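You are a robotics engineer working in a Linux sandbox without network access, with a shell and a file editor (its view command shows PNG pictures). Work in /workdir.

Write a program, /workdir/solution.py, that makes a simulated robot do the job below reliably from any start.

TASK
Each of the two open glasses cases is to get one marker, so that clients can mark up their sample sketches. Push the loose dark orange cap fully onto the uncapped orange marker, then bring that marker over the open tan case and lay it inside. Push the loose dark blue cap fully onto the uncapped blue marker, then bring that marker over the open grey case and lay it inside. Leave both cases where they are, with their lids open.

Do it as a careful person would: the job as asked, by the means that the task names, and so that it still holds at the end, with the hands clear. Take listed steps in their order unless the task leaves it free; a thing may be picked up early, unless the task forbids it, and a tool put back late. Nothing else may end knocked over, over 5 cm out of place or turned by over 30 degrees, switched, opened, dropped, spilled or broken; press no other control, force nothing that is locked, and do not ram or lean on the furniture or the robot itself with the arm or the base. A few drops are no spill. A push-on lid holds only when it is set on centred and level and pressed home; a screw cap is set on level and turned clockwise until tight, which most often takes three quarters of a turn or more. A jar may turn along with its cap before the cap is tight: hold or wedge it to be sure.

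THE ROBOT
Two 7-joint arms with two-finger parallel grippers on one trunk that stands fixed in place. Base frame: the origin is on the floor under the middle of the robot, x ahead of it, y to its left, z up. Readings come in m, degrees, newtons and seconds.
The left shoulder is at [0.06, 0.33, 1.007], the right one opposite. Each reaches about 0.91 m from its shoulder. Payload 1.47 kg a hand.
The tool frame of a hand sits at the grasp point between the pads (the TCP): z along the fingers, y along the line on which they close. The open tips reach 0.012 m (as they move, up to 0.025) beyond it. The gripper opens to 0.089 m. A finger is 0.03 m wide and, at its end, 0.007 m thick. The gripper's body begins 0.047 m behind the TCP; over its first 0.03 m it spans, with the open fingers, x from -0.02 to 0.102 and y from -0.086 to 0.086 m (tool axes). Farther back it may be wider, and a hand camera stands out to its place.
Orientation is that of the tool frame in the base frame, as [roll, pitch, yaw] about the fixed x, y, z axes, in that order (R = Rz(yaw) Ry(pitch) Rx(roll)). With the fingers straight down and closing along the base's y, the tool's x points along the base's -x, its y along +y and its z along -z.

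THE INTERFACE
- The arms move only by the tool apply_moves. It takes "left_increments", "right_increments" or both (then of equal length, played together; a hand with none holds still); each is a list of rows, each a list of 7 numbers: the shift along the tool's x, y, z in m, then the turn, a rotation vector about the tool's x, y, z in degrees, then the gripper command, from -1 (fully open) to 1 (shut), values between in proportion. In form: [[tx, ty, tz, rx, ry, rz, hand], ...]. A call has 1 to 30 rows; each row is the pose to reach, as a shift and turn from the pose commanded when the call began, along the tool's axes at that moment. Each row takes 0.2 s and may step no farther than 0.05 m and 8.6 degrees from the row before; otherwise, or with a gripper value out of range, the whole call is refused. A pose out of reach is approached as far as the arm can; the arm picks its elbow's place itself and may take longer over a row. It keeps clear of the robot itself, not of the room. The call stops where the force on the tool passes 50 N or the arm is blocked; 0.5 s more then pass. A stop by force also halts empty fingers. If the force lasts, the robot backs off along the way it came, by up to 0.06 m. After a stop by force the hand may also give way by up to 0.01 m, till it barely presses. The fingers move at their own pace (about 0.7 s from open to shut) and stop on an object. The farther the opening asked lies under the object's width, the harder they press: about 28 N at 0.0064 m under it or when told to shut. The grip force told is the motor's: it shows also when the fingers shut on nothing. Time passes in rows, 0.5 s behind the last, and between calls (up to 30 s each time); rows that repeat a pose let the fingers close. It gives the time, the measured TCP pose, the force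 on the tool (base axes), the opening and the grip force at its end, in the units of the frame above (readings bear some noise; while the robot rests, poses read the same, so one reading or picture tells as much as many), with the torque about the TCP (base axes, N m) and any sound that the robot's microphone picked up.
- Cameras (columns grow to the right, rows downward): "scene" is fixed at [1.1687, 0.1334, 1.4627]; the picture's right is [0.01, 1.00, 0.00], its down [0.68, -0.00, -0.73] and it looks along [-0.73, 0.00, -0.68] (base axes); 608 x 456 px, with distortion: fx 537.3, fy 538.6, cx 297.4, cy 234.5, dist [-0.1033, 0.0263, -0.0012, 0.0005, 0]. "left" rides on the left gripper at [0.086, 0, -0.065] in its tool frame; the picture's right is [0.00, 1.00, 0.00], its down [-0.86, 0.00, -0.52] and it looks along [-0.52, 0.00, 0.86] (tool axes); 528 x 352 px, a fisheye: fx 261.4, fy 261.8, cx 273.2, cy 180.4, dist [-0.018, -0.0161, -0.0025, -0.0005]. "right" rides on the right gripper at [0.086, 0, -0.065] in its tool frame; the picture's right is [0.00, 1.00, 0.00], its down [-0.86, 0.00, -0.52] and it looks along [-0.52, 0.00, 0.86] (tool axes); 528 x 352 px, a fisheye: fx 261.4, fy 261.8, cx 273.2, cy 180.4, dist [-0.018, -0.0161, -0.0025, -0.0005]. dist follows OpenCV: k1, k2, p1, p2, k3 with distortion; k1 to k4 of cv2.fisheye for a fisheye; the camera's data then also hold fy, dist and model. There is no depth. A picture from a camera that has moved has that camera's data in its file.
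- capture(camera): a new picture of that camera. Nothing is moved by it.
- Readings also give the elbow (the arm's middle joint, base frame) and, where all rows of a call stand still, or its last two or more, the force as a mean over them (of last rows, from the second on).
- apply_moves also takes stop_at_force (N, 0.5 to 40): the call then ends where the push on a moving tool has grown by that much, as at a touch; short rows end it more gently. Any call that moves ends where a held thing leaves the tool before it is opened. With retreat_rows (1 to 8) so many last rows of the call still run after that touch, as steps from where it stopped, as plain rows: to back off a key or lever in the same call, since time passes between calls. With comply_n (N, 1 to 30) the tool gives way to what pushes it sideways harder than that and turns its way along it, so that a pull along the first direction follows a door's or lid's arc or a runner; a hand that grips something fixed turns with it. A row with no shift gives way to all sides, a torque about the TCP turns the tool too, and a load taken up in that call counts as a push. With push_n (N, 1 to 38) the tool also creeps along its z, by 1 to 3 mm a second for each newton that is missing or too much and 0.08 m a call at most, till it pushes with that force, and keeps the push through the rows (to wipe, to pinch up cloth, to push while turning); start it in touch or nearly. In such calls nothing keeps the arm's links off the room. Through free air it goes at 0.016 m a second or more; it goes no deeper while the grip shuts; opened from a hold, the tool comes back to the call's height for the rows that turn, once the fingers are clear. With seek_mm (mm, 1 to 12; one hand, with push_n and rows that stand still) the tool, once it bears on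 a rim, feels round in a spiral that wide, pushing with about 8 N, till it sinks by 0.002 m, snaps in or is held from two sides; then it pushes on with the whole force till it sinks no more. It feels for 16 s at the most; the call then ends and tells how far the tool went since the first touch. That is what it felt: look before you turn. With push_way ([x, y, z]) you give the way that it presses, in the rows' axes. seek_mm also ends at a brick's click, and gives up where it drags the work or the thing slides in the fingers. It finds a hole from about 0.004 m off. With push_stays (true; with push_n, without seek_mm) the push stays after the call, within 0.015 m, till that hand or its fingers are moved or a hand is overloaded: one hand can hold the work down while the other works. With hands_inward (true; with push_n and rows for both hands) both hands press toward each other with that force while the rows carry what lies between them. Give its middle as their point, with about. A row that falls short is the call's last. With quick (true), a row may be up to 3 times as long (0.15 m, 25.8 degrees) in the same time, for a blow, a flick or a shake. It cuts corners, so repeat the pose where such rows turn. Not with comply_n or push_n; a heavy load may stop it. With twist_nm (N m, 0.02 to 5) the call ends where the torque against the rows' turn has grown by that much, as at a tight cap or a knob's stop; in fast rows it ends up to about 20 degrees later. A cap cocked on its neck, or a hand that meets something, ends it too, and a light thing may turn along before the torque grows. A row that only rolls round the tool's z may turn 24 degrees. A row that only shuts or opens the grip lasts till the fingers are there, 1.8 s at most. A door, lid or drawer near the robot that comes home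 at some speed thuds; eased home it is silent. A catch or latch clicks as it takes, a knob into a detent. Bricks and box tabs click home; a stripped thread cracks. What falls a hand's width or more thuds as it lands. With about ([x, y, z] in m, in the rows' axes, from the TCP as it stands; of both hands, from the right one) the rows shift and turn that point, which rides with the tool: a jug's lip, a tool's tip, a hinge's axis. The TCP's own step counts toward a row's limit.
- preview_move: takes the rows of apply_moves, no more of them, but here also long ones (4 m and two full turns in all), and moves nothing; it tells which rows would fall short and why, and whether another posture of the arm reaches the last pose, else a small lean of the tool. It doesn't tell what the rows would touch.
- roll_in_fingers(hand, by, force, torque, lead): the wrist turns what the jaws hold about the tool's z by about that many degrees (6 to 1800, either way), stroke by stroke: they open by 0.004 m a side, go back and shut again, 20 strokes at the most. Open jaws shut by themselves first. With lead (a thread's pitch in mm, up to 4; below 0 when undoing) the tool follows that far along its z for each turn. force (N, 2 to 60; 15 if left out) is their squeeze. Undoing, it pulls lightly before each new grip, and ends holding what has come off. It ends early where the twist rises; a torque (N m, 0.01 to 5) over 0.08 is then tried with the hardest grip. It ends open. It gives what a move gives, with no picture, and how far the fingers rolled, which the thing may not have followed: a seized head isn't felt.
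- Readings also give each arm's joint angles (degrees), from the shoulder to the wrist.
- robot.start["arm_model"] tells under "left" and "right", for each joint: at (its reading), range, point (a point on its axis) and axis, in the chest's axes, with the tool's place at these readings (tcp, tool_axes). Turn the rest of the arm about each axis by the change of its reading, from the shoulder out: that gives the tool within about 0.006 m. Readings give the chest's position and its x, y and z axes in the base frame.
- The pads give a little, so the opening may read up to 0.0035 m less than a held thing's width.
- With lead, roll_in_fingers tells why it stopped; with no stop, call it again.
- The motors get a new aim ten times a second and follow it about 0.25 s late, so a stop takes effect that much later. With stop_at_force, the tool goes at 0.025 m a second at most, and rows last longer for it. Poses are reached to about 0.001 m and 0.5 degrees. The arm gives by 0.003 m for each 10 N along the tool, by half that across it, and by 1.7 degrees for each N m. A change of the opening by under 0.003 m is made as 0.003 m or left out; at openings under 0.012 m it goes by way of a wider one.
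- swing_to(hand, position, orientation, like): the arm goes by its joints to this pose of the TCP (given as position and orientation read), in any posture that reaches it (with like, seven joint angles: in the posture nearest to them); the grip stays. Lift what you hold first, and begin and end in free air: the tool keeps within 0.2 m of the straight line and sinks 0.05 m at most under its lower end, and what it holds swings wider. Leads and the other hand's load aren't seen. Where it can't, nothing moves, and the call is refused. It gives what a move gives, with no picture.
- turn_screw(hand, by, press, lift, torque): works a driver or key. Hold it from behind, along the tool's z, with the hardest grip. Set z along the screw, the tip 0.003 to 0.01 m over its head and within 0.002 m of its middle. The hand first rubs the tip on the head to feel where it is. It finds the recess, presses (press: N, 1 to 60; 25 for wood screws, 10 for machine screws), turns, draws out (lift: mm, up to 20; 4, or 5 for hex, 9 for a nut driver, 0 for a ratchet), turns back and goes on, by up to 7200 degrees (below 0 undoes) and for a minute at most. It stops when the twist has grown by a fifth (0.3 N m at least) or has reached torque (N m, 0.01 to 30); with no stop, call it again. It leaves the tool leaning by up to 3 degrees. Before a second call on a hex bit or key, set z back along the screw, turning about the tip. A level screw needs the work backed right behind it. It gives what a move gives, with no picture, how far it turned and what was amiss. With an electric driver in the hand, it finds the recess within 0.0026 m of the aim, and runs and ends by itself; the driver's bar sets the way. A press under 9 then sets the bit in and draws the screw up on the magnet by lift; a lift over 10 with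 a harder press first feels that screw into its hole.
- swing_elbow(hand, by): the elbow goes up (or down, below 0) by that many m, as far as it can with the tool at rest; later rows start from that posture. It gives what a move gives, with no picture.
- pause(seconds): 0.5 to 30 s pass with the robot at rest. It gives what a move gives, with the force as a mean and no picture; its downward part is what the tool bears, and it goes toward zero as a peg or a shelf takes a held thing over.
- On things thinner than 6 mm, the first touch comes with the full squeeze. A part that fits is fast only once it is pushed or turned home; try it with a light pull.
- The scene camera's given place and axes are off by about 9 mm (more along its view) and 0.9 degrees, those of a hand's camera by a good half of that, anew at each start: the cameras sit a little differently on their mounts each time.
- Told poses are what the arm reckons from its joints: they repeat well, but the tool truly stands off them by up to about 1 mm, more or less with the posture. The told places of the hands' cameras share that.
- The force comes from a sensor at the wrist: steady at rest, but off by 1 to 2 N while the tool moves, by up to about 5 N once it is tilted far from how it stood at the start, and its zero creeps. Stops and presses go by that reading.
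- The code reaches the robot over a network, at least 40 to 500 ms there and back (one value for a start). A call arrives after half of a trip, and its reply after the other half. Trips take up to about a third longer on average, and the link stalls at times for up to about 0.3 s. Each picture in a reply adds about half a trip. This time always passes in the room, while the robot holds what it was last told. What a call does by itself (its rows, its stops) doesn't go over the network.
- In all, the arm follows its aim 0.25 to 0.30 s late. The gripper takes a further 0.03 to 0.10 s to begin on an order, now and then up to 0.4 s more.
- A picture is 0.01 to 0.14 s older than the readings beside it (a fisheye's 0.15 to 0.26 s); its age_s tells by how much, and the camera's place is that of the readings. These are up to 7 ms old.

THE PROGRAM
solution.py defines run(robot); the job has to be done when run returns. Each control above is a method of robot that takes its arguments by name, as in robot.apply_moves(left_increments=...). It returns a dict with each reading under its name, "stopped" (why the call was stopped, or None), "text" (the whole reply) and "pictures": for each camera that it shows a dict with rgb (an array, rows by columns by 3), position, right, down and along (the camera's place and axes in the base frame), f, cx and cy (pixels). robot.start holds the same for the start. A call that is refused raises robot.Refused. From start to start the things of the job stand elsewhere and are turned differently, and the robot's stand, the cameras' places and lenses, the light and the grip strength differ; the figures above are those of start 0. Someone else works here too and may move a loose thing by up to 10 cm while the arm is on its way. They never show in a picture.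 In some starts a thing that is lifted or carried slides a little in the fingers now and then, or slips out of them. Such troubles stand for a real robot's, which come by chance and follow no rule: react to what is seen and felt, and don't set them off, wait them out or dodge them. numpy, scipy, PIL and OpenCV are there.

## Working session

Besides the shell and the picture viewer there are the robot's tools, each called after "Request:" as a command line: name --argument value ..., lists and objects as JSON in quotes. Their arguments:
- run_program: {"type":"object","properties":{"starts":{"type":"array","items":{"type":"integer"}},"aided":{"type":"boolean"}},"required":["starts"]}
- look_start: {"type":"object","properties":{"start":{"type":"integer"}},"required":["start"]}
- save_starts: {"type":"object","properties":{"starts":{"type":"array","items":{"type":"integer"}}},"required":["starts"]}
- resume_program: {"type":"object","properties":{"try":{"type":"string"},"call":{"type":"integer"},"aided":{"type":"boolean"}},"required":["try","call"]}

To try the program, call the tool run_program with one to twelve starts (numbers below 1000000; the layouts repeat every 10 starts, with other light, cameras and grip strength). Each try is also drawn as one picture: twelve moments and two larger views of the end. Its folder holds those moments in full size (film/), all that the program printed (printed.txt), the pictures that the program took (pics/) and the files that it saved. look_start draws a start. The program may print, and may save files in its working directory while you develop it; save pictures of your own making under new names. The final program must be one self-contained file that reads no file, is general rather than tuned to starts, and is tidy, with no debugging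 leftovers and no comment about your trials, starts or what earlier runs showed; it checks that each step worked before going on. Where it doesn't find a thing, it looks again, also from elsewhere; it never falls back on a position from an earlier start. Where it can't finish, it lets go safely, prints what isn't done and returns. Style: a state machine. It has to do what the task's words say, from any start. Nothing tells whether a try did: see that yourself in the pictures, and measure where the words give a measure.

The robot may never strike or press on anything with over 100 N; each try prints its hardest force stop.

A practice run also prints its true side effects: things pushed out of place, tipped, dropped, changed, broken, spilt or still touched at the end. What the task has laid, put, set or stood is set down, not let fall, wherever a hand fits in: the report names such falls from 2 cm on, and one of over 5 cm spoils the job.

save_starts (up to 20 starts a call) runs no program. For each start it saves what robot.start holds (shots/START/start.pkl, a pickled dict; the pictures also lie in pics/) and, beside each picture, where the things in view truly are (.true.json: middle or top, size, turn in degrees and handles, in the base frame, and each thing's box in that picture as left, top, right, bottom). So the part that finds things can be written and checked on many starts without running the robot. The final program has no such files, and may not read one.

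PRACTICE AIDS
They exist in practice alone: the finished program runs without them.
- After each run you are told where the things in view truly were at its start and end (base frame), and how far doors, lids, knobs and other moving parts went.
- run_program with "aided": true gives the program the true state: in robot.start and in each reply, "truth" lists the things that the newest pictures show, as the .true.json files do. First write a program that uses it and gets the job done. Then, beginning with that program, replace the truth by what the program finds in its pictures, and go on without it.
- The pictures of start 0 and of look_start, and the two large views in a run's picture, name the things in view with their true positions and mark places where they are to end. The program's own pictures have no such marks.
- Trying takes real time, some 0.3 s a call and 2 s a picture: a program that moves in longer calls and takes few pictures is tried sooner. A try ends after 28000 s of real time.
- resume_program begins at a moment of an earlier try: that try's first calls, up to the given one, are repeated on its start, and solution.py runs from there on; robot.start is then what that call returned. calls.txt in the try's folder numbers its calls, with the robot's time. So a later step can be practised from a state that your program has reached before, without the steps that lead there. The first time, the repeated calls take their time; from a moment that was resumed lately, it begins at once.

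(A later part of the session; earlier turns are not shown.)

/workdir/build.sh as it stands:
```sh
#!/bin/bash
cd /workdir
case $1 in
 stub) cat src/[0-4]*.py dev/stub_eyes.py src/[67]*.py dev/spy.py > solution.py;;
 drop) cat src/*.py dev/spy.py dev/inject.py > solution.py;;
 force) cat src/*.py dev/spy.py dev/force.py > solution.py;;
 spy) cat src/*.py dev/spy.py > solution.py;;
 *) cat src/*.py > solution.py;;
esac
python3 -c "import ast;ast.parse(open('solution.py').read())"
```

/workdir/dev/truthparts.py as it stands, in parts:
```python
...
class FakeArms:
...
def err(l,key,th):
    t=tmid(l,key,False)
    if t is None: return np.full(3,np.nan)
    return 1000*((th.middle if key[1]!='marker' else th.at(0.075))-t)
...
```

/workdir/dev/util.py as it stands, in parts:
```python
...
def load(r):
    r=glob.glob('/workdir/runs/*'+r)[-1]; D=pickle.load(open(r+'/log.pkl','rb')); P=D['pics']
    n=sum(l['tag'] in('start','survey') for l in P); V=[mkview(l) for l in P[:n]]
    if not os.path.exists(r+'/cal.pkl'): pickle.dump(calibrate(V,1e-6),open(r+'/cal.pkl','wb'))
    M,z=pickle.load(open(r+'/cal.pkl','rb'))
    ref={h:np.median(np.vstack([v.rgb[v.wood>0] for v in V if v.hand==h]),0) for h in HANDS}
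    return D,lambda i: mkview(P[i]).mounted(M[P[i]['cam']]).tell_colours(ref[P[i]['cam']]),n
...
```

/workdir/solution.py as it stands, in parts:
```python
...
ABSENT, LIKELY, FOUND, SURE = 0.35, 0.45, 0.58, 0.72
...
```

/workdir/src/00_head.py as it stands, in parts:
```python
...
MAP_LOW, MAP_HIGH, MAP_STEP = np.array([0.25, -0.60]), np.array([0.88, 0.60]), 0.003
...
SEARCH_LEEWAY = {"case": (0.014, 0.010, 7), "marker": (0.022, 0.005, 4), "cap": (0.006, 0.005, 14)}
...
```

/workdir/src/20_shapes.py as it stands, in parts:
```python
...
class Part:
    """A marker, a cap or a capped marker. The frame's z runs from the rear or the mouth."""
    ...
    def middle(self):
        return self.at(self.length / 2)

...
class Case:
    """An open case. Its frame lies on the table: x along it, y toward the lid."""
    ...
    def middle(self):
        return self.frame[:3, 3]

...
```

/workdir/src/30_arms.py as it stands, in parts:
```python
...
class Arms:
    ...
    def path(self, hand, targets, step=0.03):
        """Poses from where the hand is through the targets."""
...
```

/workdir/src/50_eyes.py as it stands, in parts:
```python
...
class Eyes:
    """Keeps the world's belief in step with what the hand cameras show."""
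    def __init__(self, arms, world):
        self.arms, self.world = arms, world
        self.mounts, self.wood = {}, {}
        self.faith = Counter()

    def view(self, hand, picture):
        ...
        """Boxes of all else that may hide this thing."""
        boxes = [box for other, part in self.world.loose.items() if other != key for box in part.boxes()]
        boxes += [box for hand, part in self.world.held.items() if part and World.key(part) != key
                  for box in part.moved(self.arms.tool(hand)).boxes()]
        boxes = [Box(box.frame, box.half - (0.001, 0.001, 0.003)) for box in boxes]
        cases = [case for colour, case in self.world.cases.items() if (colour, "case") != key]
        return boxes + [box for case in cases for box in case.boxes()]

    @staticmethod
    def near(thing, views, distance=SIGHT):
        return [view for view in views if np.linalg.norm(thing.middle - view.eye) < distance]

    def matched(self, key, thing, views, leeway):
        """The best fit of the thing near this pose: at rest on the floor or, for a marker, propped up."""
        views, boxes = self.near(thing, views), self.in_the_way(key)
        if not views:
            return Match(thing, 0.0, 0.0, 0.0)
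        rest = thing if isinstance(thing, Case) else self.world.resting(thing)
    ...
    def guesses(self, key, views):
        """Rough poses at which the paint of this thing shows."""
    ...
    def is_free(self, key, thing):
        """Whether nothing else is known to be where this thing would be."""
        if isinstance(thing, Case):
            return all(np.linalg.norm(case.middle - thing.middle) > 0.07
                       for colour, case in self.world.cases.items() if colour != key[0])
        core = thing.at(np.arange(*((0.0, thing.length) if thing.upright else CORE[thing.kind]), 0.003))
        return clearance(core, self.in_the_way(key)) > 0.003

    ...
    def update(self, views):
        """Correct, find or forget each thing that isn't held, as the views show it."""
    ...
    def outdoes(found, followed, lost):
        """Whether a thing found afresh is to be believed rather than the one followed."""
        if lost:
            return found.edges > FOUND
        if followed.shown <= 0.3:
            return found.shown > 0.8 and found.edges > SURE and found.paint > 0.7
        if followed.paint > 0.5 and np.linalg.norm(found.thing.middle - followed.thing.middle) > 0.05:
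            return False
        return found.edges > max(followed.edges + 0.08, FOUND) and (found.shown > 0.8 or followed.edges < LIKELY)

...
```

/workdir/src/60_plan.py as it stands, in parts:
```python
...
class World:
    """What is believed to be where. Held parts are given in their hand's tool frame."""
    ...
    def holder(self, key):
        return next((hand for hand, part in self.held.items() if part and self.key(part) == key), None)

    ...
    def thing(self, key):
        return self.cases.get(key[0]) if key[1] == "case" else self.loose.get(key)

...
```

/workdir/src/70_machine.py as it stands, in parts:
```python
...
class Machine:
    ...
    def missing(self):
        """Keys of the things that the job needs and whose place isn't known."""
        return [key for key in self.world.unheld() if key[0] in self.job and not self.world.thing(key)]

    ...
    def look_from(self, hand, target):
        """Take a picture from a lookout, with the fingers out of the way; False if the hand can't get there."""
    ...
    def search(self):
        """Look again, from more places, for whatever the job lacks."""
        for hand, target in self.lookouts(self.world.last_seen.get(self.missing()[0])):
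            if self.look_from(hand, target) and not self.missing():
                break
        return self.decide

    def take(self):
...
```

View /workdir/dev/a.png

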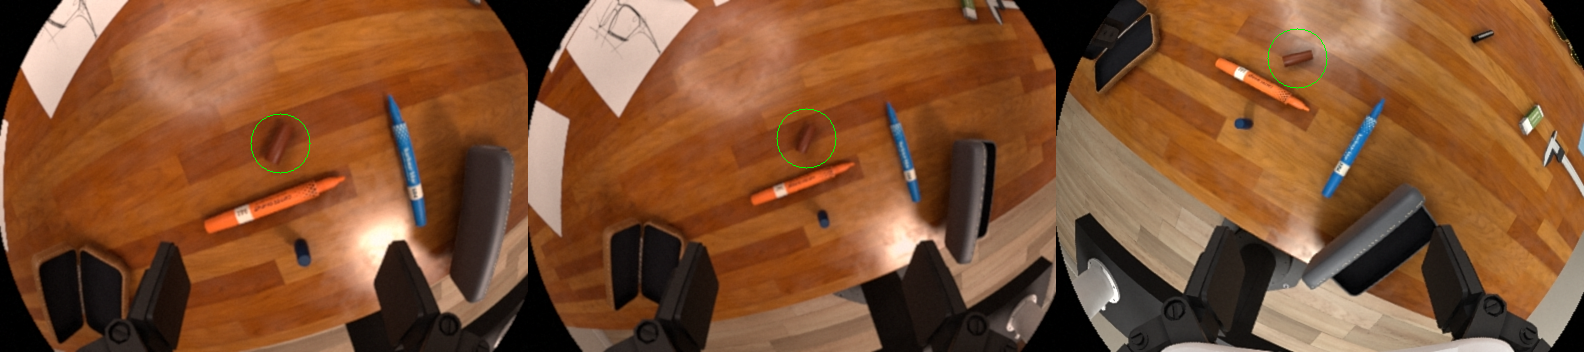

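```bash
cd /workdir && export OMP_NUM_THREADS=1 OPENBLAS_NUM_THREADS=1 && cat > dev/t16.py <<'E'
exec(open('/workdir/dev/state.py').read())
# cap detections from single views, true and false
out=[]
for run in sys.argv[2:]:
    D,get,n=load(run); P=D['pics']; last={}
    for i,l in enumerate(P):
        last.update({t['name']:t for t in l['truth']})
        if not (2<=i<n or l['tag'] in('search','review') or i%9==0): continue
        b=P[max(i,n)]['belief']; W=World(); W.table=b['table']; W.cases={k:Case(k,f) for k,f in b['cases'].items()}; W.loose={k:Part(*p) for k,p in b['loose'].items()}
        W.held={h:p and Part(*p) for h,p in b['held'].items()}
        E=Eyes(FakeArms(l),W); v=get(i)
        for key in (('orange','cap'),('blue','cap')):
            if W.holder(key): continue
            for g in E.guesses(key,[v]):
                m=E.matched(key,g,[v],SEARCH_LEEWAY['cap'])
                if m.shown>0.5 and m.paint>0.4 and m.thing.middle[0]<MAP_HIGH[0] and E.is_free(key,m.thing):
                    e=np.linalg.norm(err(dict(truth=list(last.values())),key,m.thing))
                    out.append((run,i,key[0],e,m.shown,m.edges,m.paint,np.linalg.norm(m.thing.middle-v.eye),m.thing.middle))
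pickle.dump(out,open(sys.argv[1],'wb'))
E
R=($(ls -d runs/014_* runs/018_* runs/019_* runs/021_* runs/022_* | sed 's/runs\///')); (timeout 560 python3 dev/t16.py /tmp/d1.pkl ${R[@]:0:13} & timeout 560 python3 dev/t16.py /tmp/d2.pkl ${R[@]:13}; wait); python3 - <<'E'
import pickle,numpy as np
O=pickle.load(open('/tmp/d1.pkl','rb'))+pickle.load(open('/tmp/d2.pkl','rb'))
for col in('orange','blue'):
    best={}
    for o in O:
        if o[2]==col:
            k=(o[0],o[1],o[3]<25)
            if k not in best or o[5]>best[k][5]: best[k]=o
    for true in(True,False):
        L=[o for k,o in best.items() if k[2]==true]; print(col,'true' if true else 'false',len(L))
        for lo,hi in((.45,.5),(.5,.54),(.54,.58),(.58,.65),(.65,1)):
            print('   edges',lo,hi,'paint<.8:',sum(lo<=o[5]<hi and o[6]<.8 for o in L),' .8-.93:',sum(lo<=o[5]<hi and .8<=o[6]<.93 for o in L),' >.93:',sum(lo<=o[5]<hi and o[6]>=.93 for o in L))
        if not true:
            for o in sorted(L,key=lambda o:-o[5])[:6]: print('     ',o[:2],np.round(o[3:8],2),np.round(o[8],3))
E
```

```text
orange true 201
   edges 0.45 0.5 paint<.8: 0  .8-.93: 2  >.93: 1
   edges 0.5 0.54 paint<.8: 4  .8-.93: 1  >.93: 1
   edges 0.54 0.58 paint<.8: 1  .8-.93: 2  >.93: 1
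   edges 0.58 0.65 paint<.8: 2  .8-.93: 0  >.93: 10
   edges 0.65 1 paint<.8: 0  .8-.93: 5  >.93: 154
orange false 169
   edges 0.45 0.5 paint<.8: 11  .8-.93: 0  >.93: 9
   edges 0.5 0.54 paint<.8: 4  .8-.93: 1  >.93: 10
   edges 0.54 0.58 paint<.8: 2  .8-.93: 2  >.93: 3
   edges 0.58 0.65 paint<.8: 3  .8-.93: 2  >.93: 1
   edges 0.65 1 paint<.8: 2  .8-.93: 0  >.93: 5
      ('014_start41', 7) [28.25  1.    0.76  1.    0.36] [0.681 0.125 0.757]
      ('018_start51', 7) [25.32  1.    0.76  0.98  0.36] [0.679 0.122 0.757]
      ('014_start38', 0) [25.06  1.    0.74  1.    0.41] [0.597 0.036 0.757]
      ('022_start65', 96) [5.0578e+02 1.0000e+00 7.0000e-01 4.0000e-01 2.8000e-01] [ 0.403 -0.259  0.757]
      ('014_start38', 7) [25.28  1.    0.68  0.98  0.35] [0.571 0.07  0.757]
      ('019_start59', 7) [25.27  1.    0.68  0.99  0.33] [0.623 0.071 0.757]
blue true 269
   edges 0.45 0.5 paint<.8: 2  .8-.93: 1  >.93: 1
   edges 0.5 0.54 paint<.8: 7  .8-.93: 0  >.93: 1
   edges 0.54 0.58 paint<.8: 6  .8-.93: 1  >.93: 0
   edges 0.58 0.65 paint<.8: 10  .8-.93: 1  >.93: 3
   edges 0.65 1 paint<.8: 63  .8-.93: 61  >.93: 106
blue false 112
   edges 0.45 0.5 paint<.8: 10  .8-.93: 0  >.93: 1
   edges 0.5 0.54 paint<.8: 6  .8-.93: 2  >.93: 3
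   edges 0.54 0.58 paint<.8: 4  .8-.93: 0  >.93: 4
   edges 0.58 0.65 paint<.8: 9  .8-.93: 2  >.93: 11
   edges 0.65 1 paint<.8: 7  .8-.93: 6  >.93: 31
      ('018_start51', 7) [28.62  1.    0.86  1.    0.39] [0.57  0.134 0.757]
      ('018_start47', 7) [29.44  1.    0.86  1.    0.41] [0.517 0.134 0.757]
      ('018_start45', 7) [25.34  1.    0.85  1.    0.37] [0.517 0.078 0.757]
      ('022_start60', 7) [26.55  1.    0.85  1.    0.39] [0.571 0.132 0.757]
      ('022_start65', 7) [25.24  1.    0.85  1.    0.37] [0.518 0.078 0.757]
      ('018_start49', 7) [25.04  1.    0.84  1.    0.38] [0.517 0.078 0.757]
```

```bash
cd /workdir && python3 - <<'E'
import pickle,numpy as np
np.set_printoptions(suppress=True)
O=pickle.load(open('/tmp/d1.pkl','rb'))+pickle.load(open('/tmp/d2.pkl','rb'))
print(len({o[:2] for o in O}),'views')
for col in('orange','blue'):
    best={}
    for o in O:
        if o[2]==col and o[3]>60 and (o[:2] not in best or o[5]>best[o[:2]][5]): best[o[:2]]=o
    L=list(best.values()); print(col,len(L),'| edges>.48 & paint>.85:',sum(o[5]>.48 and o[6]>.85 for o in L),'| edges>.58:',sum(o[5]>.58 for o in L))
    for o in sorted([o for o in L if o[5]>.58 or o[5]>.48 and o[6]>.85],key=lambda o:-o[5])[:9]: print('     ',o[:2],np.round(o[3:8],2),np.round(o[8],3))
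E
```

```text
347 views
orange 122 | edges>.48 & paint>.85: 5 | edges>.58: 6
      ('022_start65', 96) [505.78   1.     0.7    0.4    0.28] [ 0.403 -0.259  0.757]
      ('018_start45', 79) [526.45   1.     0.66   0.49   0.28] [ 0.403 -0.281  0.757]
      ('018_start51', 11) [146.29   1.     0.64   0.67   0.34] [0.631 0.241 0.757]
      ('018_start51', 18) [210.18   1.     0.59   0.67   0.25] [ 0.524 -0.036  0.757]
      ('018_start49', 41) [70.04  1.    0.58  0.49  0.26] [0.636 0.273 0.759]
      ('019_start54', 18) [154.14   1.     0.58   0.87   0.22] [0.526 0.042 0.757]
      ('021_start102', 6) [189.6    0.56   0.56   0.88   0.38] [ 0.699 -0.138  0.757]
      ('014_start42', 18) [156.93   1.     0.55   0.99   0.21] [0.523 0.033 0.757]
      ('021_start102', 18) [154.03   1.     0.54   0.91   0.23] [0.526 0.033 0.757]
blue 15 | edges>.48 & paint>.85: 3 | edges>.58: 4
      ('014_start36', 60) [216.15   1.     0.78   0.44   0.29] [ 0.577 -0.108  0.757]
      ('018_start45', 79) [126.74   0.94   0.75   0.68   0.26] [ 0.434 -0.256  0.759]
      ('019_start56', 72) [134.57   0.75   0.72   0.45   0.21] [ 0.529 -0.2    0.759]
      ('018_start45', 18) [70.59  1.    0.59  1.    0.24] [0.485 0.113 0.757]
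      ('018_start48', 45) [69.01  1.    0.58  1.    0.28] [0.434 0.11  0.757]
      ('014_start38', 27) [62.67  1.    0.56  1.    0.25] [0.431 0.097 0.757]
```

```bash
cd /workdir && export OMP_NUM_THREADS=1 OPENBLAS_NUM_THREADS=1 && python3 - <<'E'
def edit(p,pairs):
    s=open(p).read()
    for a,b in pairs:
        assert s.count(a)==1,(p,a)
        s=s.replace(a,b)
    open(p,'w').write(s)
edit('src/50_eyes.py',[('''    @staticmethod
    def outdoes(found, followed, lost):''','''    def outdoes(self, found, followed, lost):'''),
('''            return found.edges > FOUND
''','''            return found.edges > (self.faintest if found.paint > 0.8 else FOUND)
'''),
('''        self.faith = Counter()
''','''        self.faith, self.faintest = Counter(), FOUND
''')])
edit('src/70_machine.py',[('''        """Look again, from more places, for whatever the job lacks."""
''','''        """Look again, from more places, for whatever the job lacks; after a vain round, fainter outlines will do."""
'''),
('''            if self.look_from(hand, target) and not self.missing():
                break
''','''            if self.look_from(hand, target) and not self.missing():
                break
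        self.eyes.faintest = max(self.eyes.faintest - 0.05, LIKELY) if self.missing() else FOUND
''')])
E
./build.sh; awk 'length>120 {print FILENAME":"FNR": "$0}' src/*.py; python3 dev/replay.py 019_start59:60 ; cp solution.py dev/final_v2.py
```

```text
019_start59 0.7s/pic err [0.6 1. ] 54 b marker none; 57 b marker ok
```

Request:
run_program --starts '[210,211,212,213,214,215,216,217,218,219]'

```text
start 210: the program ran to its end; ended at 572 s after 324 calls; force stops 0; side effects: none; picture: runs/023_start210/film.png
truly, at the start (base frame, m): carrot orange marker middle [0.695, 0.02, 0.758], turned -90.0 degrees; tan case top [0.58, 0.4, 0.752], turned -40.0 degrees; harbour blue marker middle [0.625, -0.03, 0.758], turned -90.0 degrees; grey case top [0.524, -0.138, 0.752], turned -18.0 degrees; grey case lid middle [0.543, -0.08, 0.808], turned to 100.0 degrees (shut 0.0, open 100.0); harbour blue marker cap middle [0.58, 0.11, 0.769], turned -90.0 degrees; grey glasses case middle [0.524, -0.138, 0.761], turned -18.0 degrees; tan glasses case middle [0.58, 0.4, 0.761], turned -40.0 degrees; tan case lid middle [0.619, 0.447, 0.808], turned to 100.0 degrees (shut 0.0, open 100.0); carrot orange marker cap middle [0.68, 0.1, 0.769], turned -90.0 degrees
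truly, at the end (base frame, m): carrot orange marker middle [0.576, 0.401, 0.76], turned -130.0 degrees; tan case top [0.58, 0.4, 0.752], turned -40.0 degrees; harbour blue marker middle [0.522, -0.134, 0.76], turned -108.0 degrees; grey case top [0.524, -0.138, 0.752], turned -18.0 degrees; tan case lid middle [0.619, 0.447, 0.808], turned to 100.0 degrees (shut 0.0, open 100.0); tan glasses case middle [0.58, 0.4, 0.761], turned -40.0 degrees; carrot orange marker cap middle [0.624, 0.36, 0.76], turned -130.0 degrees; harbour blue marker cap middle [0.582, -0.154, 0.76], turned -108.0 degrees; grey glasses case middle [0.524, -0.138, 0.761], turned -18.0 degrees; caliper slide middle [0.827, -0.367, 0.753], slid to 0.0 (shut 0.0, open 0.15); grey case lid middle [0.543, -0.08, 0.808], turned to 100.0 degrees (shut 0.0, open 100.0); eraser middle [0.83, -0.26, 0.756], turned -20.0 degrees; caliper middle [0.824, -0.434, 0.752], turned -90.0 degrees; black felt pen cap middle [0.886, -0.112, 0.757], turned -120.0 degrees
truly, parts that move: grey case lid turns from 0 (shut) to 100 (open) degrees: 100 at the start, 100 to 100 on the way, 100 at the end; tan case lid turns from 0 (shut) to 100 (open) degrees: 100 at the start, 100 to 100 on the way, 100 at the end; caliper slide slides from 0 (shut) to 150 (open) mm: 0 at the start, 0 to 0 on the way, 0 at the end; ruler roller turns from 0 (shut) to 360 (open) degrees: 0.1 at the start, 0.1 to 0.1 on the way, 0.1 at the end
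Both markers are capped and lie in their cases.

start 211: the program ran to its end; ended at 528 s after 307 calls; force stops 0; side effects: none; picture: runs/023_start211/film.png
truly, at the start (base frame, m): carrot orange marker middle [0.695, 0.02, 0.758], turned -90.0 degrees; tan case top [0.593, 0.279, 0.752], turned 72.0 degrees; harbour blue marker middle [0.625, -0.03, 0.758], turned -90.0 degrees; grey case top [0.643, -0.177, 0.752], turned -23.0 degrees; tan case lid middle [0.535, 0.297, 0.808], turned to 100.0 degrees (shut 0.0, open 100.0); grey case lid middle [0.667, -0.121, 0.808], turned to 100.0 degrees (shut 0.0, open 100.0); grey glasses case middle [0.643, -0.177, 0.761], turned -23.0 degrees; harbour blue marker cap middle [0.58, 0.11, 0.769], turned -90.0 degrees; tan glasses case middle [0.593, 0.279, 0.761], turned 72.0 degrees; carrot orange marker cap middle [0.68, 0.1, 0.769], turned -90.0 degrees
truly, at the end (base frame, m): carrot orange marker middle [0.591, 0.275, 0.76], turned -17.0 degrees; tan case top [0.593, 0.279, 0.752], turned 72.0 degrees; harbour blue marker middle [0.638, -0.179, 0.76], turned -113.0 degrees; grey case top [0.643, -0.177, 0.752], turned -23.0 degrees; tan case lid middle [0.535, 0.297, 0.808], turned to 100.0 degrees (shut 0.0, open 100.0); tan glasses case middle [0.593, 0.279, 0.761], turned 72.0 degrees; carrot orange marker cap middle [0.609, 0.336, 0.76], turned 163.0 degrees; harbour blue marker cap middle [0.696, -0.204, 0.76], turned -120.0 degrees; grey glasses case middle [0.643, -0.177, 0.761], turned -23.0 degrees; grey case lid middle [0.667, -0.121, 0.808], turned to 100.0 degrees (shut 0.0, open 100.0); caliper slide middle [0.827, -0.366, 0.753], slid to 0.0 (shut 0.0, open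 0.15); eraser middle [0.83, -0.26, 0.756], turned -20.0 degrees; caliper middle [0.824, -0.434, 0.752], turned -90.0 degrees; black felt pen cap middle [0.886, -0.112, 0.757], turned -120.0 degrees
truly, parts that move: tan case lid turns from 0 (shut) to 100 (open) degrees: 100 at the start, 100 to 100 on the way, 100 at the end; grey case lid turns from 0 (shut) to 100 (open) degrees: 100 at the start, 100 to 100 on the way, 100 at the end; caliper slide slides from 0 (shut) to 150 (open) mm: 0 at the start, 0 to 0 on the way, 0 at the end; ruler roller turns from 0 (shut) to 360 (open) degrees: 0.1 at the start, 0.1 to 0.1 on the way, 0.1 at the end
Both markers are capped and lie in their cases.

start 212: the program ran to its end; ended at 1135 s after 907 calls; force stops 0; side effects: marker blue/cap tipped; marker blue/cap on the floor; picture: runs/023_start212/film.png
truly, at the start (base frame, m): carrot orange marker middle [0.695, -0.03, 0.758], turned -90.0 degrees; tan case top [0.492, 0.247, 0.752], turned -62.0 degrees; harbour blue marker middle [0.625, -0.08, 0.758], turned -90.0 degrees; grey case top [0.669, -0.182, 0.752], turned -20.0 degrees; tan case lid middle [0.546, 0.276, 0.808], turned to 100.0 degrees (shut 0.0, open 100.0); tan glasses case middle [0.492, 0.247, 0.761], turned -62.0 degrees; harbour blue marker cap middle [0.58, 0.06, 0.769], turned -90.0 degrees; grey case lid middle [0.689, -0.125, 0.808], turned to 100.0 degrees (shut 0.0, open 100.0); grey glasses case middle [0.669, -0.182, 0.761], turned -20.0 degrees; carrot orange marker cap middle [0.68, 0.05, 0.769], turned -90.0 degrees
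truly, at the end (base frame, m): carrot orange marker middle [0.489, 0.247, 0.76], turned -152.0 degrees; tan case top [0.493, 0.244, 0.752], turned -62.0 degrees; harbour blue marker middle [0.531, -0.019, 0.758], turned 1.0 degrees; grey case top [0.669, -0.182, 0.752], turned -20.0 degrees; tan case lid middle [0.547, 0.273, 0.808], turned to 100.0 degrees (shut 0.0, open 100.0); tan glasses case middle [0.493, 0.244, 0.761], turned -62.0 degrees; carrot orange marker cap middle [0.519, 0.191, 0.76], turned -152.0 degrees; caliper slide middle [0.827, -0.417, 0.753], slid to 0.0 (shut 0.0, open 0.15); caliper middle [0.824, -0.484, 0.752], turned -90.0 degrees; eraser middle [0.83, -0.31, 0.756], turned -20.0 degrees; grey glasses case middle [0.669, -0.182, 0.761], turned -20.0 degrees; grey case lid middle [0.689, -0.125, 0.808], turned to 100.0 degrees (shut 0.0, open 100.0); black felt pen cap middle [0.886, -0.162, 0.757], turned -120.0 degrees; lens cloth middle [0.97, -0.55, 0.75], its own corners [[0.89, -0.481, 0.75], [0.9, -0.63, 0.75], [1.05, -0.62, 0.75], [1.039, -0.47, 0.75]], 100% lying open; gold sunglasses middle [1.068, -0.348, 0.766], turned -95.0 degrees; gold sunglasses inner arm middle [1.081, -0.336, 0.757], turned to -0.0 degrees (shut 0.0, open 86.0)
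truly, parts that move: tan case lid turns from 0 (shut) to 100 (open) degrees: 100 at the start, 100 to 100 on the way, 100 at the end; grey case lid turns from 0 (shut) to 100 (open) degrees: 100 at the start, 100 to 100 on the way, 100 at the end; caliper slide slides from 0 (shut) to 150 (open) mm: 0 at the start, 0 to 0 on the way, 0 at the end; ruler roller turns from 0 (shut) to 360 (open) degrees: 0.1 at the start, 0.1 to 0.1 on the way, 0.1 at the end; gold sunglasses inner arm turns from 0 (shut) to 86 (open) degrees: -0 at the start, -0 to -0 on the way, -0 at the end
The blue cap slipped out of the left hand.
Not done: the blue marker does not lie capped in the grey case.

start 213: the program ran to its end; ended at 571 s after 326 calls; force stops 0; side effects: none; picture: runs/023_start213/film.png
truly, at the start (base frame, m): carrot orange marker middle [0.695, -0.03, 0.758], turned -90.0 degrees; tan case top [0.688, 0.165, 0.752], turned 80.0 degrees; harbour blue marker middle [0.625, -0.08, 0.758], turned -90.0 degrees; grey case top [0.615, -0.241, 0.752], turned -156.0 degrees; tan case lid middle [0.628, 0.175, 0.808], turned to 100.0 degrees (shut 0.0, open 100.0); harbour blue marker cap middle [0.58, 0.06, 0.769], turned -90.0 degrees; grey case lid middle [0.64, -0.297, 0.808], turned to 100.0 degrees (shut 0.0, open 100.0); grey glasses case middle [0.615, -0.241, 0.761], turned -156.0 degrees; tan glasses case middle [0.688, 0.165, 0.761], turned 80.0 degrees; carrot orange marker cap middle [0.68, 0.05, 0.769], turned -90.0 degrees
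truly, at the end (base frame, m): carrot orange marker middle [0.69, 0.169, 0.76], turned -10.0 degrees; tan case top [0.688, 0.165, 0.752], turned 80.0 degrees; harbour blue marker middle [0.611, -0.241, 0.76], turned -66.0 degrees; grey case top [0.615, -0.241, 0.752], turned -156.0 degrees; grey case lid middle [0.64, -0.297, 0.808], turned to 100.0 degrees (shut 0.0, open 100.0); grey glasses case middle [0.615, -0.241, 0.761], turned -156.0 degrees; tan case lid middle [0.628, 0.176, 0.808], turned to 100.0 degrees (shut 0.0, open 100.0); harbour blue marker cap middle [0.669, -0.215, 0.76], turned -66.0 degrees; tan glasses case middle [0.688, 0.165, 0.761], turned 80.0 degrees; eraser middle [0.83, -0.31, 0.756], turned -20.0 degrees; carrot orange marker cap middle [0.679, 0.106, 0.76], turned 170.0 degrees; caliper slide middle [0.827, -0.417, 0.753], slid to 0.0 (shut 0.0, open 0.15); caliper middle [0.824, -0.484, 0.752], turned -90.0 degrees; black felt pen cap middle [0.886, -0.162, 0.757], turned -120.0 degrees; sunglasses sketch middle [1.018, 0.286, 0.75], its own corners [[0.844, 0.318, 0.75], [0.943, 0.126, 0.75], [1.191, 0.254, 0.75], [1.092, 0.446, 0.75]], 100% lying open; blank sheet middle [0.884, 0.632, 0.75], its own corners [[0.854, 0.806, 0.75], [0.708, 0.647, 0.75], [0.913, 0.458, 0.75], [1.06, 0.617, 0.75]], 100% lying open
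truly, parts that move: tan case lid turns from 0 (shut) to 100 (open) degrees: 100 at the start, 100 to 100 on the way, 100 at the end; grey case lid turns from 0 (shut) to 100 (open) degrees: 100 at the start, 100 to 100 on the way, 100 at the end; caliper slide slides from 0 (shut) to 150 (open) mm: 0 at the start, 0 to 0 on the way, 0 at the end; ruler roller turns from 0 (shut) to 360 (open) degrees: 0.1 at the start, 0.1 to 0.1 on the way, 0.1 at the end
Both markers are capped and lie in their cases.

start 214: the program ran to its end; ended at 540 s after 320 calls; force stops 0; side effects: none; picture: runs/023_start214/film.png
truly, at the start (base frame, m): carrot orange marker middle [0.695, -0.03, 0.758], turned -90.0 degrees; tan case top [0.577, 0.305, 0.752], turned 152.0 degrees; harbour blue marker middle [0.625, -0.08, 0.758], turned -90.0 degrees; grey case top [0.54, -0.221, 0.752], turned -90.0 degrees; grey case lid middle [0.601, -0.221, 0.808], turned to 100.0 degrees (shut 0.0, open 100.0); grey glasses case middle [0.54, -0.221, 0.761], turned -90.0 degrees; tan case lid middle [0.548, 0.251, 0.808], turned to 100.0 degrees (shut 0.0, open 100.0); harbour blue marker cap middle [0.58, 0.06, 0.769], turned -90.0 degrees; tan glasses case middle [0.577, 0.305, 0.761], turned 152.0 degrees; carrot orange marker cap middle [0.68, 0.05, 0.769], turned -90.0 degrees; eraser middle [0.83, -0.31, 0.756], turned -20.0 degrees; black felt pen cap middle [0.886, -0.162, 0.757], turned -120.0 degrees; caliper slide middle [0.827, -0.417, 0.753], slid to 0.0 (shut 0.0, open 0.15)
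truly, at the end (base frame, m): carrot orange marker middle [0.571, 0.303, 0.76], turned -117.0 degrees; tan case top [0.574, 0.302, 0.752], turned 153.0 degrees; harbour blue marker middle [0.538, -0.225, 0.76], turned 0.0 degrees; grey case top [0.54, -0.221, 0.752], turned -90.0 degrees; tan case lid middle [0.546, 0.248, 0.808], turned to 100.0 degrees (shut 0.0, open 100.0); grey case lid middle [0.601, -0.221, 0.808], turned to 100.0 degrees (shut 0.0, open 100.0); tan glasses case middle [0.574, 0.302, 0.761], turned 153.0 degrees; carrot orange marker cap middle [0.628, 0.274, 0.76], turned 63.0 degrees; grey glasses case middle [0.54, -0.221, 0.761], turned -90.0 degrees; harbour blue marker cap middle [0.538, -0.161, 0.76], turned 0.0 degrees; eraser middle [0.83, -0.31, 0.756], turned -20.0 degrees; caliper slide middle [0.827, -0.417, 0.753], slid to 0.0 (shut 0.0, open 0.15); caliper middle [0.824, -0.484, 0.752], turned -90.0 degrees; black felt pen cap middle [0.886, -0.162, 0.757], turned -120.0 degrees
truly, parts that move: grey case lid turns from 0 (shut) to 100 (open) degrees: 100 at the start, 100 to 100 on the way, 100 at the end; tan case lid turns from 0 (shut) to 100 (open) degrees: 100 at the start, 100 to 100 on the way, 100 at the end; caliper slide slides from 0 (shut) to 150 (open) mm: 0 at the start, 0 to 0 on the way, 0 at the end; ruler roller turns from 0 (shut) to 360 (open) degrees: 0.1 at the start, 0.1 to 0.1 on the way, 0.1 at the end
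The orange cap slipped out of the right hand.
Both markers are capped and lie in their cases.

start 215: the program ran to its end; ended at 509 s after 306 calls; force stops 0; side effects: none; picture: runs/023_start215/film.png
truly, at the start (base frame, m): carrot orange marker middle [0.645, -0.03, 0.758], turned -90.0 degrees; tan case top [0.557, 0.189, 0.752], turned 12.0 degrees; harbour blue marker middle [0.575, -0.08, 0.758], turned -90.0 degrees; grey case top [0.501, -0.255, 0.752], turned -2.0 degrees; tan case lid middle [0.544, 0.249, 0.808], turned to 100.0 degrees (shut 0.0, open 100.0); tan glasses case middle [0.557, 0.189, 0.761], turned 12.0 degrees; harbour blue marker cap middle [0.53, 0.06, 0.769], turned -90.0 degrees; carrot orange marker cap middle [0.63, 0.05, 0.769], turned -90.0 degrees; grey case lid middle [0.503, -0.194, 0.808], turned to 100.0 degrees (shut 0.0, open 100.0); grey glasses case middle [0.501, -0.255, 0.761], turned -2.0 degrees
truly, at the end (base frame, m): carrot orange marker middle [0.554, 0.187, 0.76], turned -77.0 degrees; tan case top [0.557, 0.189, 0.752], turned 12.0 degrees; harbour blue marker middle [0.497, -0.257, 0.76], turned -92.0 degrees; grey case top [0.501, -0.255, 0.752], turned -2.0 degrees; tan case lid middle [0.544, 0.249, 0.808], turned to 100.0 degrees (shut 0.0, open 100.0); harbour blue marker cap middle [0.561, -0.259, 0.76], turned -92.0 degrees; grey case lid middle [0.503, -0.194, 0.808], turned to 100.0 degrees (shut 0.0, open 100.0); grey glasses case middle [0.501, -0.255, 0.761], turned -2.0 degrees; carrot orange marker cap middle [0.616, 0.201, 0.76], turned 103.0 degrees; tan glasses case middle [0.557, 0.189, 0.761], turned 12.0 degrees; eraser middle [0.78, -0.31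, 0.756], turned -20.0 degrees; caliper slide middle [0.777, -0.417, 0.753], slid to 0.0 (shut 0.0, open 0.15); caliper middle [0.774, -0.484, 0.752], turned -90.0 degrees; black felt pen cap middle [0.836, -0.162, 0.757], turned -120.0 degrees; sunglasses sketch middle [0.968, 0.286, 0.75], its own corners [[0.794, 0.318, 0.75], [0.893, 0.126, 0.75], [1.141, 0.254, 0.75], [1.042, 0.446, 0.75]], 100% lying open; blank sheet middle [0.834, 0.632, 0.75], its own corners [[0.804, 0.806, 0.75], [0.658, 0.647, 0.75], [0.863, 0.458, 0.75], [1.01, 0.617, 0.75]], 100% lying open
truly, parts that move: tan case lid turns from 0 (shut) to 100 (open) degrees: 100 at the start, 100 to 100 on the way, 100 at the end; grey case lid turns from 0 (shut) to 100 (open) degrees: 100 at the start, 100 to 100 on the way, 100 at the end; caliper slide slides from 0 (shut) to 150 (open) mm: 0 at the start, 0 to 0 on the way, 0 at the end; ruler roller turns from 0 (shut) to 360 (open) degrees: 0.1 at the start, 0.1 to 0.1 on the way, 0.1 at the end
Both markers are capped and lie in their cases.

start 216: the program ran to its end; ended at 589 s after 334 calls; force stops 0; side effects: none; picture: runs/023_start216/film.png
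truly, at the start (base frame, m): carrot orange marker middle [0.695, 0.02, 0.758], turned -90.0 degrees; tan case top [0.523, 0.247, 0.752], turned 16.0 degrees; harbour blue marker middle [0.625, -0.03, 0.758], turned -90.0 degrees; grey case top [0.604, -0.196, 0.752], turned 3.0 degrees; grey case lid middle [0.601, -0.135, 0.808], turned to 100.0 degrees (shut 0.0, open 100.0); tan case lid middle [0.506, 0.306, 0.808], turned to 100.0 degrees (shut 0.0, open 100.0); tan glasses case middle [0.523, 0.247, 0.761], turned 16.0 degrees; grey glasses case middle [0.604, -0.196, 0.761], turned 3.0 degrees; harbour blue marker cap middle [0.58, 0.11, 0.769], turned -90.0 degrees; carrot orange marker cap middle [0.68, 0.1, 0.769], turned -90.0 degrees
truly, at the end (base frame, m): carrot orange marker middle [0.519, 0.244, 0.76], turned -74.0 degrees; tan case top [0.522, 0.247, 0.752], turned 16.0 degrees; harbour blue marker middle [0.603, -0.199, 0.76], turned -87.0 degrees; grey case top [0.606, -0.196, 0.752], turned 4.0 degrees; tan case lid middle [0.506, 0.306, 0.808], turned to 100.0 degrees (shut 0.0, open 100.0); carrot orange marker cap middle [0.58, 0.261, 0.76], turned -74.0 degrees; tan glasses case middle [0.522, 0.247, 0.761], turned 16.0 degrees; grey glasses case middle [0.606, -0.196, 0.761], turned 4.0 degrees; harbour blue marker cap middle [0.666, -0.195, 0.76], turned -87.0 degrees; grey case lid middle [0.602, -0.135, 0.808], turned to 100.0 degrees (shut 0.0, open 100.0); caliper slide middle [0.827, -0.366, 0.753], slid to 0.0 (shut 0.0, open 0.15); eraser middle [0.83, -0.26, 0.756], turned -20.0 degrees; caliper middle [0.824, -0.434, 0.752], turned -90.0 degrees; black felt pen cap middle [0.886, -0.112, 0.757], turned -120.0 degrees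; sunglasses sketch middle [1.018, 0.336, 0.75], its own corners [[0.844, 0.368, 0.75], [0.943, 0.176, 0.75], [1.191, 0.304, 0.75], [1.092, 0.496, 0.75]], 100% lying open
truly, parts that move: grey case lid turns from 0 (shut) to 100 (open) degrees: 100 at the start, 100 to 100 on the way, 100 at the end; tan case lid turns from 0 (shut) to 100 (open) degrees: 100 at the start, 100 to 100 on the way, 100 at the end; caliper slide slides from 0 (shut) to 150 (open) mm: 0 at the start, 0 to 0 on the way, 0 at the end; ruler roller turns from 0 (shut) to 360 (open) degrees: 0.1 at the start, 0.1 to 0.1 on the way, 0.1 at the end
The orange marker slipped out of the left hand.
Both markers are capped and lie in their cases.

start 217: the program ran to its end; ended at 641 s after 355 calls; force stops 0; side effects: none; picture: runs/023_start217/film.png
truly, at the start (base frame, m): carrot orange marker middle [0.645, 0.02, 0.758], turned -90.0 degrees; tan case top [0.642, 0.174, 0.752], turned -11.0 degrees; harbour blue marker middle [0.575, -0.03, 0.758], turned -90.0 degrees; grey case top [0.497, -0.247, 0.752], turned -120.0 degrees; harbour blue marker cap middle [0.53, 0.11, 0.769], turned -90.0 degrees; grey case lid middle [0.55, -0.277, 0.808], turned to 100.0 degrees (shut 0.0, open 100.0); grey glasses case middle [0.497, -0.247, 0.761], turned -120.0 degrees; tan case lid middle [0.654, 0.234, 0.808], turned to 100.0 degrees (shut 0.0, open 100.0); carrot orange marker cap middle [0.63, 0.1, 0.769], turned -90.0 degrees; tan glasses case middle [0.642, 0.174, 0.761], turned -11.0 degrees; eraser middle [0.78, -0.26, 0.756], turned -20.0 degrees
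truly, at the end (base frame, m): carrot orange marker middle [0.635, 0.172, 0.76], turned -101.0 degrees; tan case top [0.64, 0.174, 0.752], turned -11.0 degrees; harbour blue marker middle [0.494, -0.248, 0.76], turned -30.0 degrees; grey case top [0.498, -0.245, 0.752], turned -120.0 degrees; grey case lid middle [0.551, -0.276, 0.808], turned to 100.0 degrees (shut 0.0, open 100.0); tan case lid middle [0.652, 0.234, 0.808], turned to 100.0 degrees (shut 0.0, open 100.0); grey glasses case middle [0.498, -0.245, 0.761], turned -120.0 degrees; harbour blue marker cap middle [0.526, -0.193, 0.76], turned -30.0 degrees; tan glasses case middle [0.64, 0.174, 0.761], turned -11.0 degrees; carrot orange marker cap middle [0.697, 0.16, 0.76], turned 72.0 degrees; caliper slide middle [0.777, -0.367, 0.753], slid to 0.0 (shut 0.0, open 0.15); eraser middle [0.78, -0.26, 0.756], turned -20.0 degrees; caliper middle [0.774, -0.434, 0.752], turned -90.0 degrees; black felt pen cap middle [0.836, -0.112, 0.757], turned -120.0 degrees; lens cloth middle [0.92, -0.5, 0.75], its own corners [[0.84, -0.431, 0.75], [0.85, -0.58, 0.75], [1.0, -0.57, 0.75], [0.99, -0.42, 0.75]], 100% lying open; sunglasses sketch middle [0.968, 0.336, 0.75], its own corners [[0.794, 0.368, 0.75], [0.893, 0.176, 0.75], [1.141, 0.304, 0.75], [1.042, 0.496, 0.75]], 100% lying open
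truly, parts that move: grey case lid turns from 0 (shut) to 100 (open) degrees: 100 at the start, 100 to 100 on the way, 100 at the end; tan case lid turns from 0 (shut) to 100 (open) degrees: 100 at the start, 100 to 100 on the way, 100 at the end; caliper slide slides from 0 (shut) to 150 (open) mm: 0 at the start, 0 to 0 on the way, 0 at the end; ruler roller turns from 0 (shut) to 360 (open) degrees: 0.1 at the start, 0.1 to 0.1 on the way, 0.1 at the end
Both markers are capped and lie in their cases.

start 218: the program ran to its end; ended at 590 s after 318 calls; force stops 0; side effects: none; picture: runs/023_start218/film.png
truly, at the start (base frame, m): carrot orange marker middle [0.595, -0.03, 0.758], turned -90.0 degrees; tan case top [0.423, 0.247, 0.752], turned 53.0 degrees; harbour blue marker middle [0.525, -0.08, 0.758], turned -90.0 degrees; grey case top [0.421, -0.281, 0.752], turned -102.0 degrees; tan case lid middle [0.374, 0.283, 0.808], turned to 100.0 degrees (shut 0.0, open 100.0); tan glasses case middle [0.423, 0.247, 0.761], turned 53.0 degrees; grey case lid middle [0.481, -0.293, 0.808], turned to 100.0 degrees (shut 0.0, open 100.0); harbour blue marker cap middle [0.48, 0.06, 0.769], turned -90.0 degrees; grey glasses case middle [0.421, -0.281, 0.761], turned -102.0 degrees; carrot orange marker cap middle [0.58, 0.05, 0.769], turned -90.0 degrees; eraser middle [0.73, -0.31, 0.756], turned -20.0 degrees
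truly, at the end (base frame, m): carrot orange marker middle [0.42, 0.245, 0.76], turned -37.0 degrees; tan case top [0.423, 0.247, 0.752], turned 53.0 degrees; harbour blue marker middle [0.418, -0.276, 0.76], turned 169.0 degrees; grey case top [0.421, -0.28, 0.752], turned -102.0 degrees; grey case lid middle [0.481, -0.293, 0.808], turned to 100.0 degrees (shut 0.0, open 100.0); carrot orange marker cap middle [0.458, 0.296, 0.76], turned 148.0 degrees; grey glasses case middle [0.421, -0.28, 0.761], turned -102.0 degrees; harbour blue marker cap middle [0.405, -0.339, 0.76], turned 169.0 degrees; tan case lid middle [0.374, 0.283, 0.808], turned to 100.0 degrees (shut 0.0, open 100.0); tan glasses case middle [0.423, 0.247, 0.761], turned 53.0 degrees; eraser middle [0.73, -0.31, 0.756], turned -20.0 degrees; caliper slide middle [0.727, -0.417, 0.753], slid to 0.0 (shut 0.0, open 0.15); caliper middle [0.724, -0.484, 0.752], turned -90.0 degrees; sunglasses sketch middle [0.918, 0.286, 0.75], its own corners [[0.744, 0.318, 0.75], [0.843, 0.126, 0.75], [1.091, 0.254, 0.75], [0.992, 0.446, 0.75]], 100% lying open; blank sheet middle [0.784, 0.632, 0.75], its own corners [[0.754, 0.806, 0.75], [0.608, 0.647, 0.75], [0.813, 0.458, 0.75], [0.96, 0.617, 0.75]], 100% lying open
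truly, parts that move: tan case lid turns from 0 (shut) to 100 (open) degrees: 100 at the start, 100 to 100 on the way, 100 at the end; grey case lid turns from 0 (shut) to 100 (open) degrees: 100 at the start, 100 to 100 on the way, 100 at the end; caliper slide slides from 0 (shut) to 150 (open) mm: 0 at the start, 0 to 0 on the way, 0 at the end; ruler roller turns from 0 (shut) to 360 (open) degrees: 0.1 at the start, 0.1 to 0.1 on the way, 0.1 at the end
Both markers are capped and lie in their cases.

start 219: the program ran to its end; ended at 585 s after 312 calls; force stops 0; side effects: none; picture: runs/023_start219/film.png
truly, at the start (base frame, m): carrot orange marker middle [0.645, -0.03, 0.758], turned -90.0 degrees; tan case top [0.643, 0.296, 0.752], turned 100.0 degrees; harbour blue marker middle [0.575, -0.08, 0.758], turned -90.0 degrees; grey case top [0.615, -0.292, 0.752], turned -174.0 degrees; tan case lid middle [0.583, 0.285, 0.808], turned to 100.0 degrees (shut 0.0, open 100.0); harbour blue marker cap middle [0.53, 0.06, 0.769], turned -90.0 degrees; tan glasses case middle [0.643, 0.296, 0.761], turned 100.0 degrees; carrot orange marker cap middle [0.63, 0.05, 0.769], turned -90.0 degrees; grey case lid middle [0.622, -0.353, 0.808], turned to 100.0 degrees (shut 0.0, open 100.0); grey glasses case middle [0.615, -0.292, 0.761], turned -174.0 degrees
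truly, at the end (base frame, m): carrot orange marker middle [0.643, 0.291, 0.76], turned 11.0 degrees; tan case top [0.643, 0.295, 0.752], turned 100.0 degrees; harbour blue marker middle [0.611, -0.291, 0.76], turned -84.0 degrees; grey case top [0.615, -0.292, 0.752], turned -174.0 degrees; tan case lid middle [0.583, 0.284, 0.808], turned to 100.0 degrees (shut 0.0, open 100.0); grey case lid middle [0.622, -0.353, 0.808], turned to 100.0 degrees (shut 0.0, open 100.0); grey glasses case middle [0.615, -0.292, 0.761], turned -174.0 degrees; tan glasses case middle [0.643, 0.295, 0.761], turned 100.0 degrees; carrot orange marker cap middle [0.632, 0.354, 0.76], turned 11.0 degrees; harbour blue marker cap middle [0.674, -0.283, 0.76], turned -84.0 degrees; eraser middle [0.78, -0.31, 0.756], turned -20.0 degrees; caliper slide middle [0.777, -0.417, 0.753], slid to 0.0 (shut 0.0, open 0.15); caliper middle [0.774, -0.484, 0.752], turned -90.0 degrees; black felt pen cap middle [0.836, -0.162, 0.757], turned -120.0 degrees; sunglasses sketch middle [0.968, 0.286, 0.75], its own corners [[0.794, 0.318, 0.75], [0.893, 0.126, 0.75], [1.141, 0.254, 0.75], [1.042, 0.446, 0.75]], 100% lying open; black felt pen middle [0.981, 0.184, 0.755], turned -49.0 degrees
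truly, parts that move: tan case lid turns from 0 (shut) to 100 (open) degrees: 100 at the start, 100 to 100 on the way, 100 at the end; grey case lid turns from 0 (shut) to 100 (open) degrees: 100 at the start, 100 to 100 on the way, 100 at the end; caliper slide slides from 0 (shut) to 150 (open) mm: 0 at the start, 0 to 0 on the way, 0 at the end; ruler roller turns from 0 (shut) to 360 (open) degrees: 0.1 at the start, 0.1 to 0.1 on the way, 0.1 at the end
Both markers are capped and lie in their cases.
```

```bash
cd /workdir && python3 - <<'E'
import glob,json,os
for f in sorted(glob.glob('runs/023_start212/pics/*.json')):
    b=os.path.basename(f); n=int(b.split('_')[0])
    if 180<n<275: print(b[:-5],json.load(open(f))['position'],end=' | ')
E
echo; sed -n 175,225p runs/023_start212/calls.txt | tr '\n' ';'
```

```text
183_left [0.5103, 0.1656, 0.9053] | 191_right [0.4795, -0.0796, 0.8763] | 195_right [0.4839, -0.0802, 0.8315] | 199_right [0.484, -0.06, 0.872] | 205_right [0.5399, -0.1606, 0.8515] | 210_right [0.5408, -0.1606, 0.8759] | 218_left [0.6083, 0.0968, 0.9196] | 223_left [0.588, 0.0706, 0.89] | 226_left [0.5883, 0.0703, 0.935] | 234_left [0.6015, 0.0466, 1.01] | 237_left [0.6016, 0.046, 1.1094] | 240_left [0.6313, -0.0111, 1.0898] | 243_left [0.6344, 0.1751, 1.0898] | 250_right [0.634, -0.174, 1.0899] | 255_left [0.6339, 0.402, 1.0896] | 258_right [0.6348, -0.4012, 1.0898] | 261_left [0.7825, -0.0089, 1.0891] | 265_left [0.7842, 0.1747, 1.0892] | 270_right [0.7833, -0.175, 1.0913] | 
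175 314.0 s apply_moves;176 315.6 s apply_moves;177 317.6 s apply_moves;178 317.6 s capture;179 318.6 s preview_move;180 322.8 s apply_moves;181 324.4 s apply_moves;182 324.6 s preview_move;183 328.6 s apply_moves;184 332.6 s apply_moves;185 332.7 s capture;186 334.1 s apply_moves;187 337.2 s apply_moves;188 338.4 s apply_moves;189 339.6 s apply_moves;190 339.8 s capture;191 342.5 s apply_moves;192 344.5 s apply_moves;193 344.6 s capture;194 344.8 s preview_move;195 347.3 s apply_moves;196 349.9 s pause;197 350.0 s preview_move;198 354.8 s apply_moves;199 356.8 s apply_moves;200 356.9 s capture;201 357.4 s preview_move;202 359.2 s apply_moves;203 359.3 s capture;204 359.6 s preview_move;205 361.2 s apply_moves;206 361.3 s capture;207 362.0 s preview_move;208 364.2 s apply_moves;209 364.3 s capture;210 364.7 s preview_move;211 366.9 s apply_moves;212 366.9 s preview_move;213 369.2 s apply_moves;214 371.2 s apply_moves;215 371.2 s capture;216 371.8 s preview_move;217 374.0 s apply_moves;218 374.0 s preview_move;219 376.0 s apply_moves;220 376.2 s capture;221 376.6 s preview_move;222 378.6 s apply_moves;223 378.6 s capture;224 379.5 s preview_move;225 383.3 s apply_moves;
```

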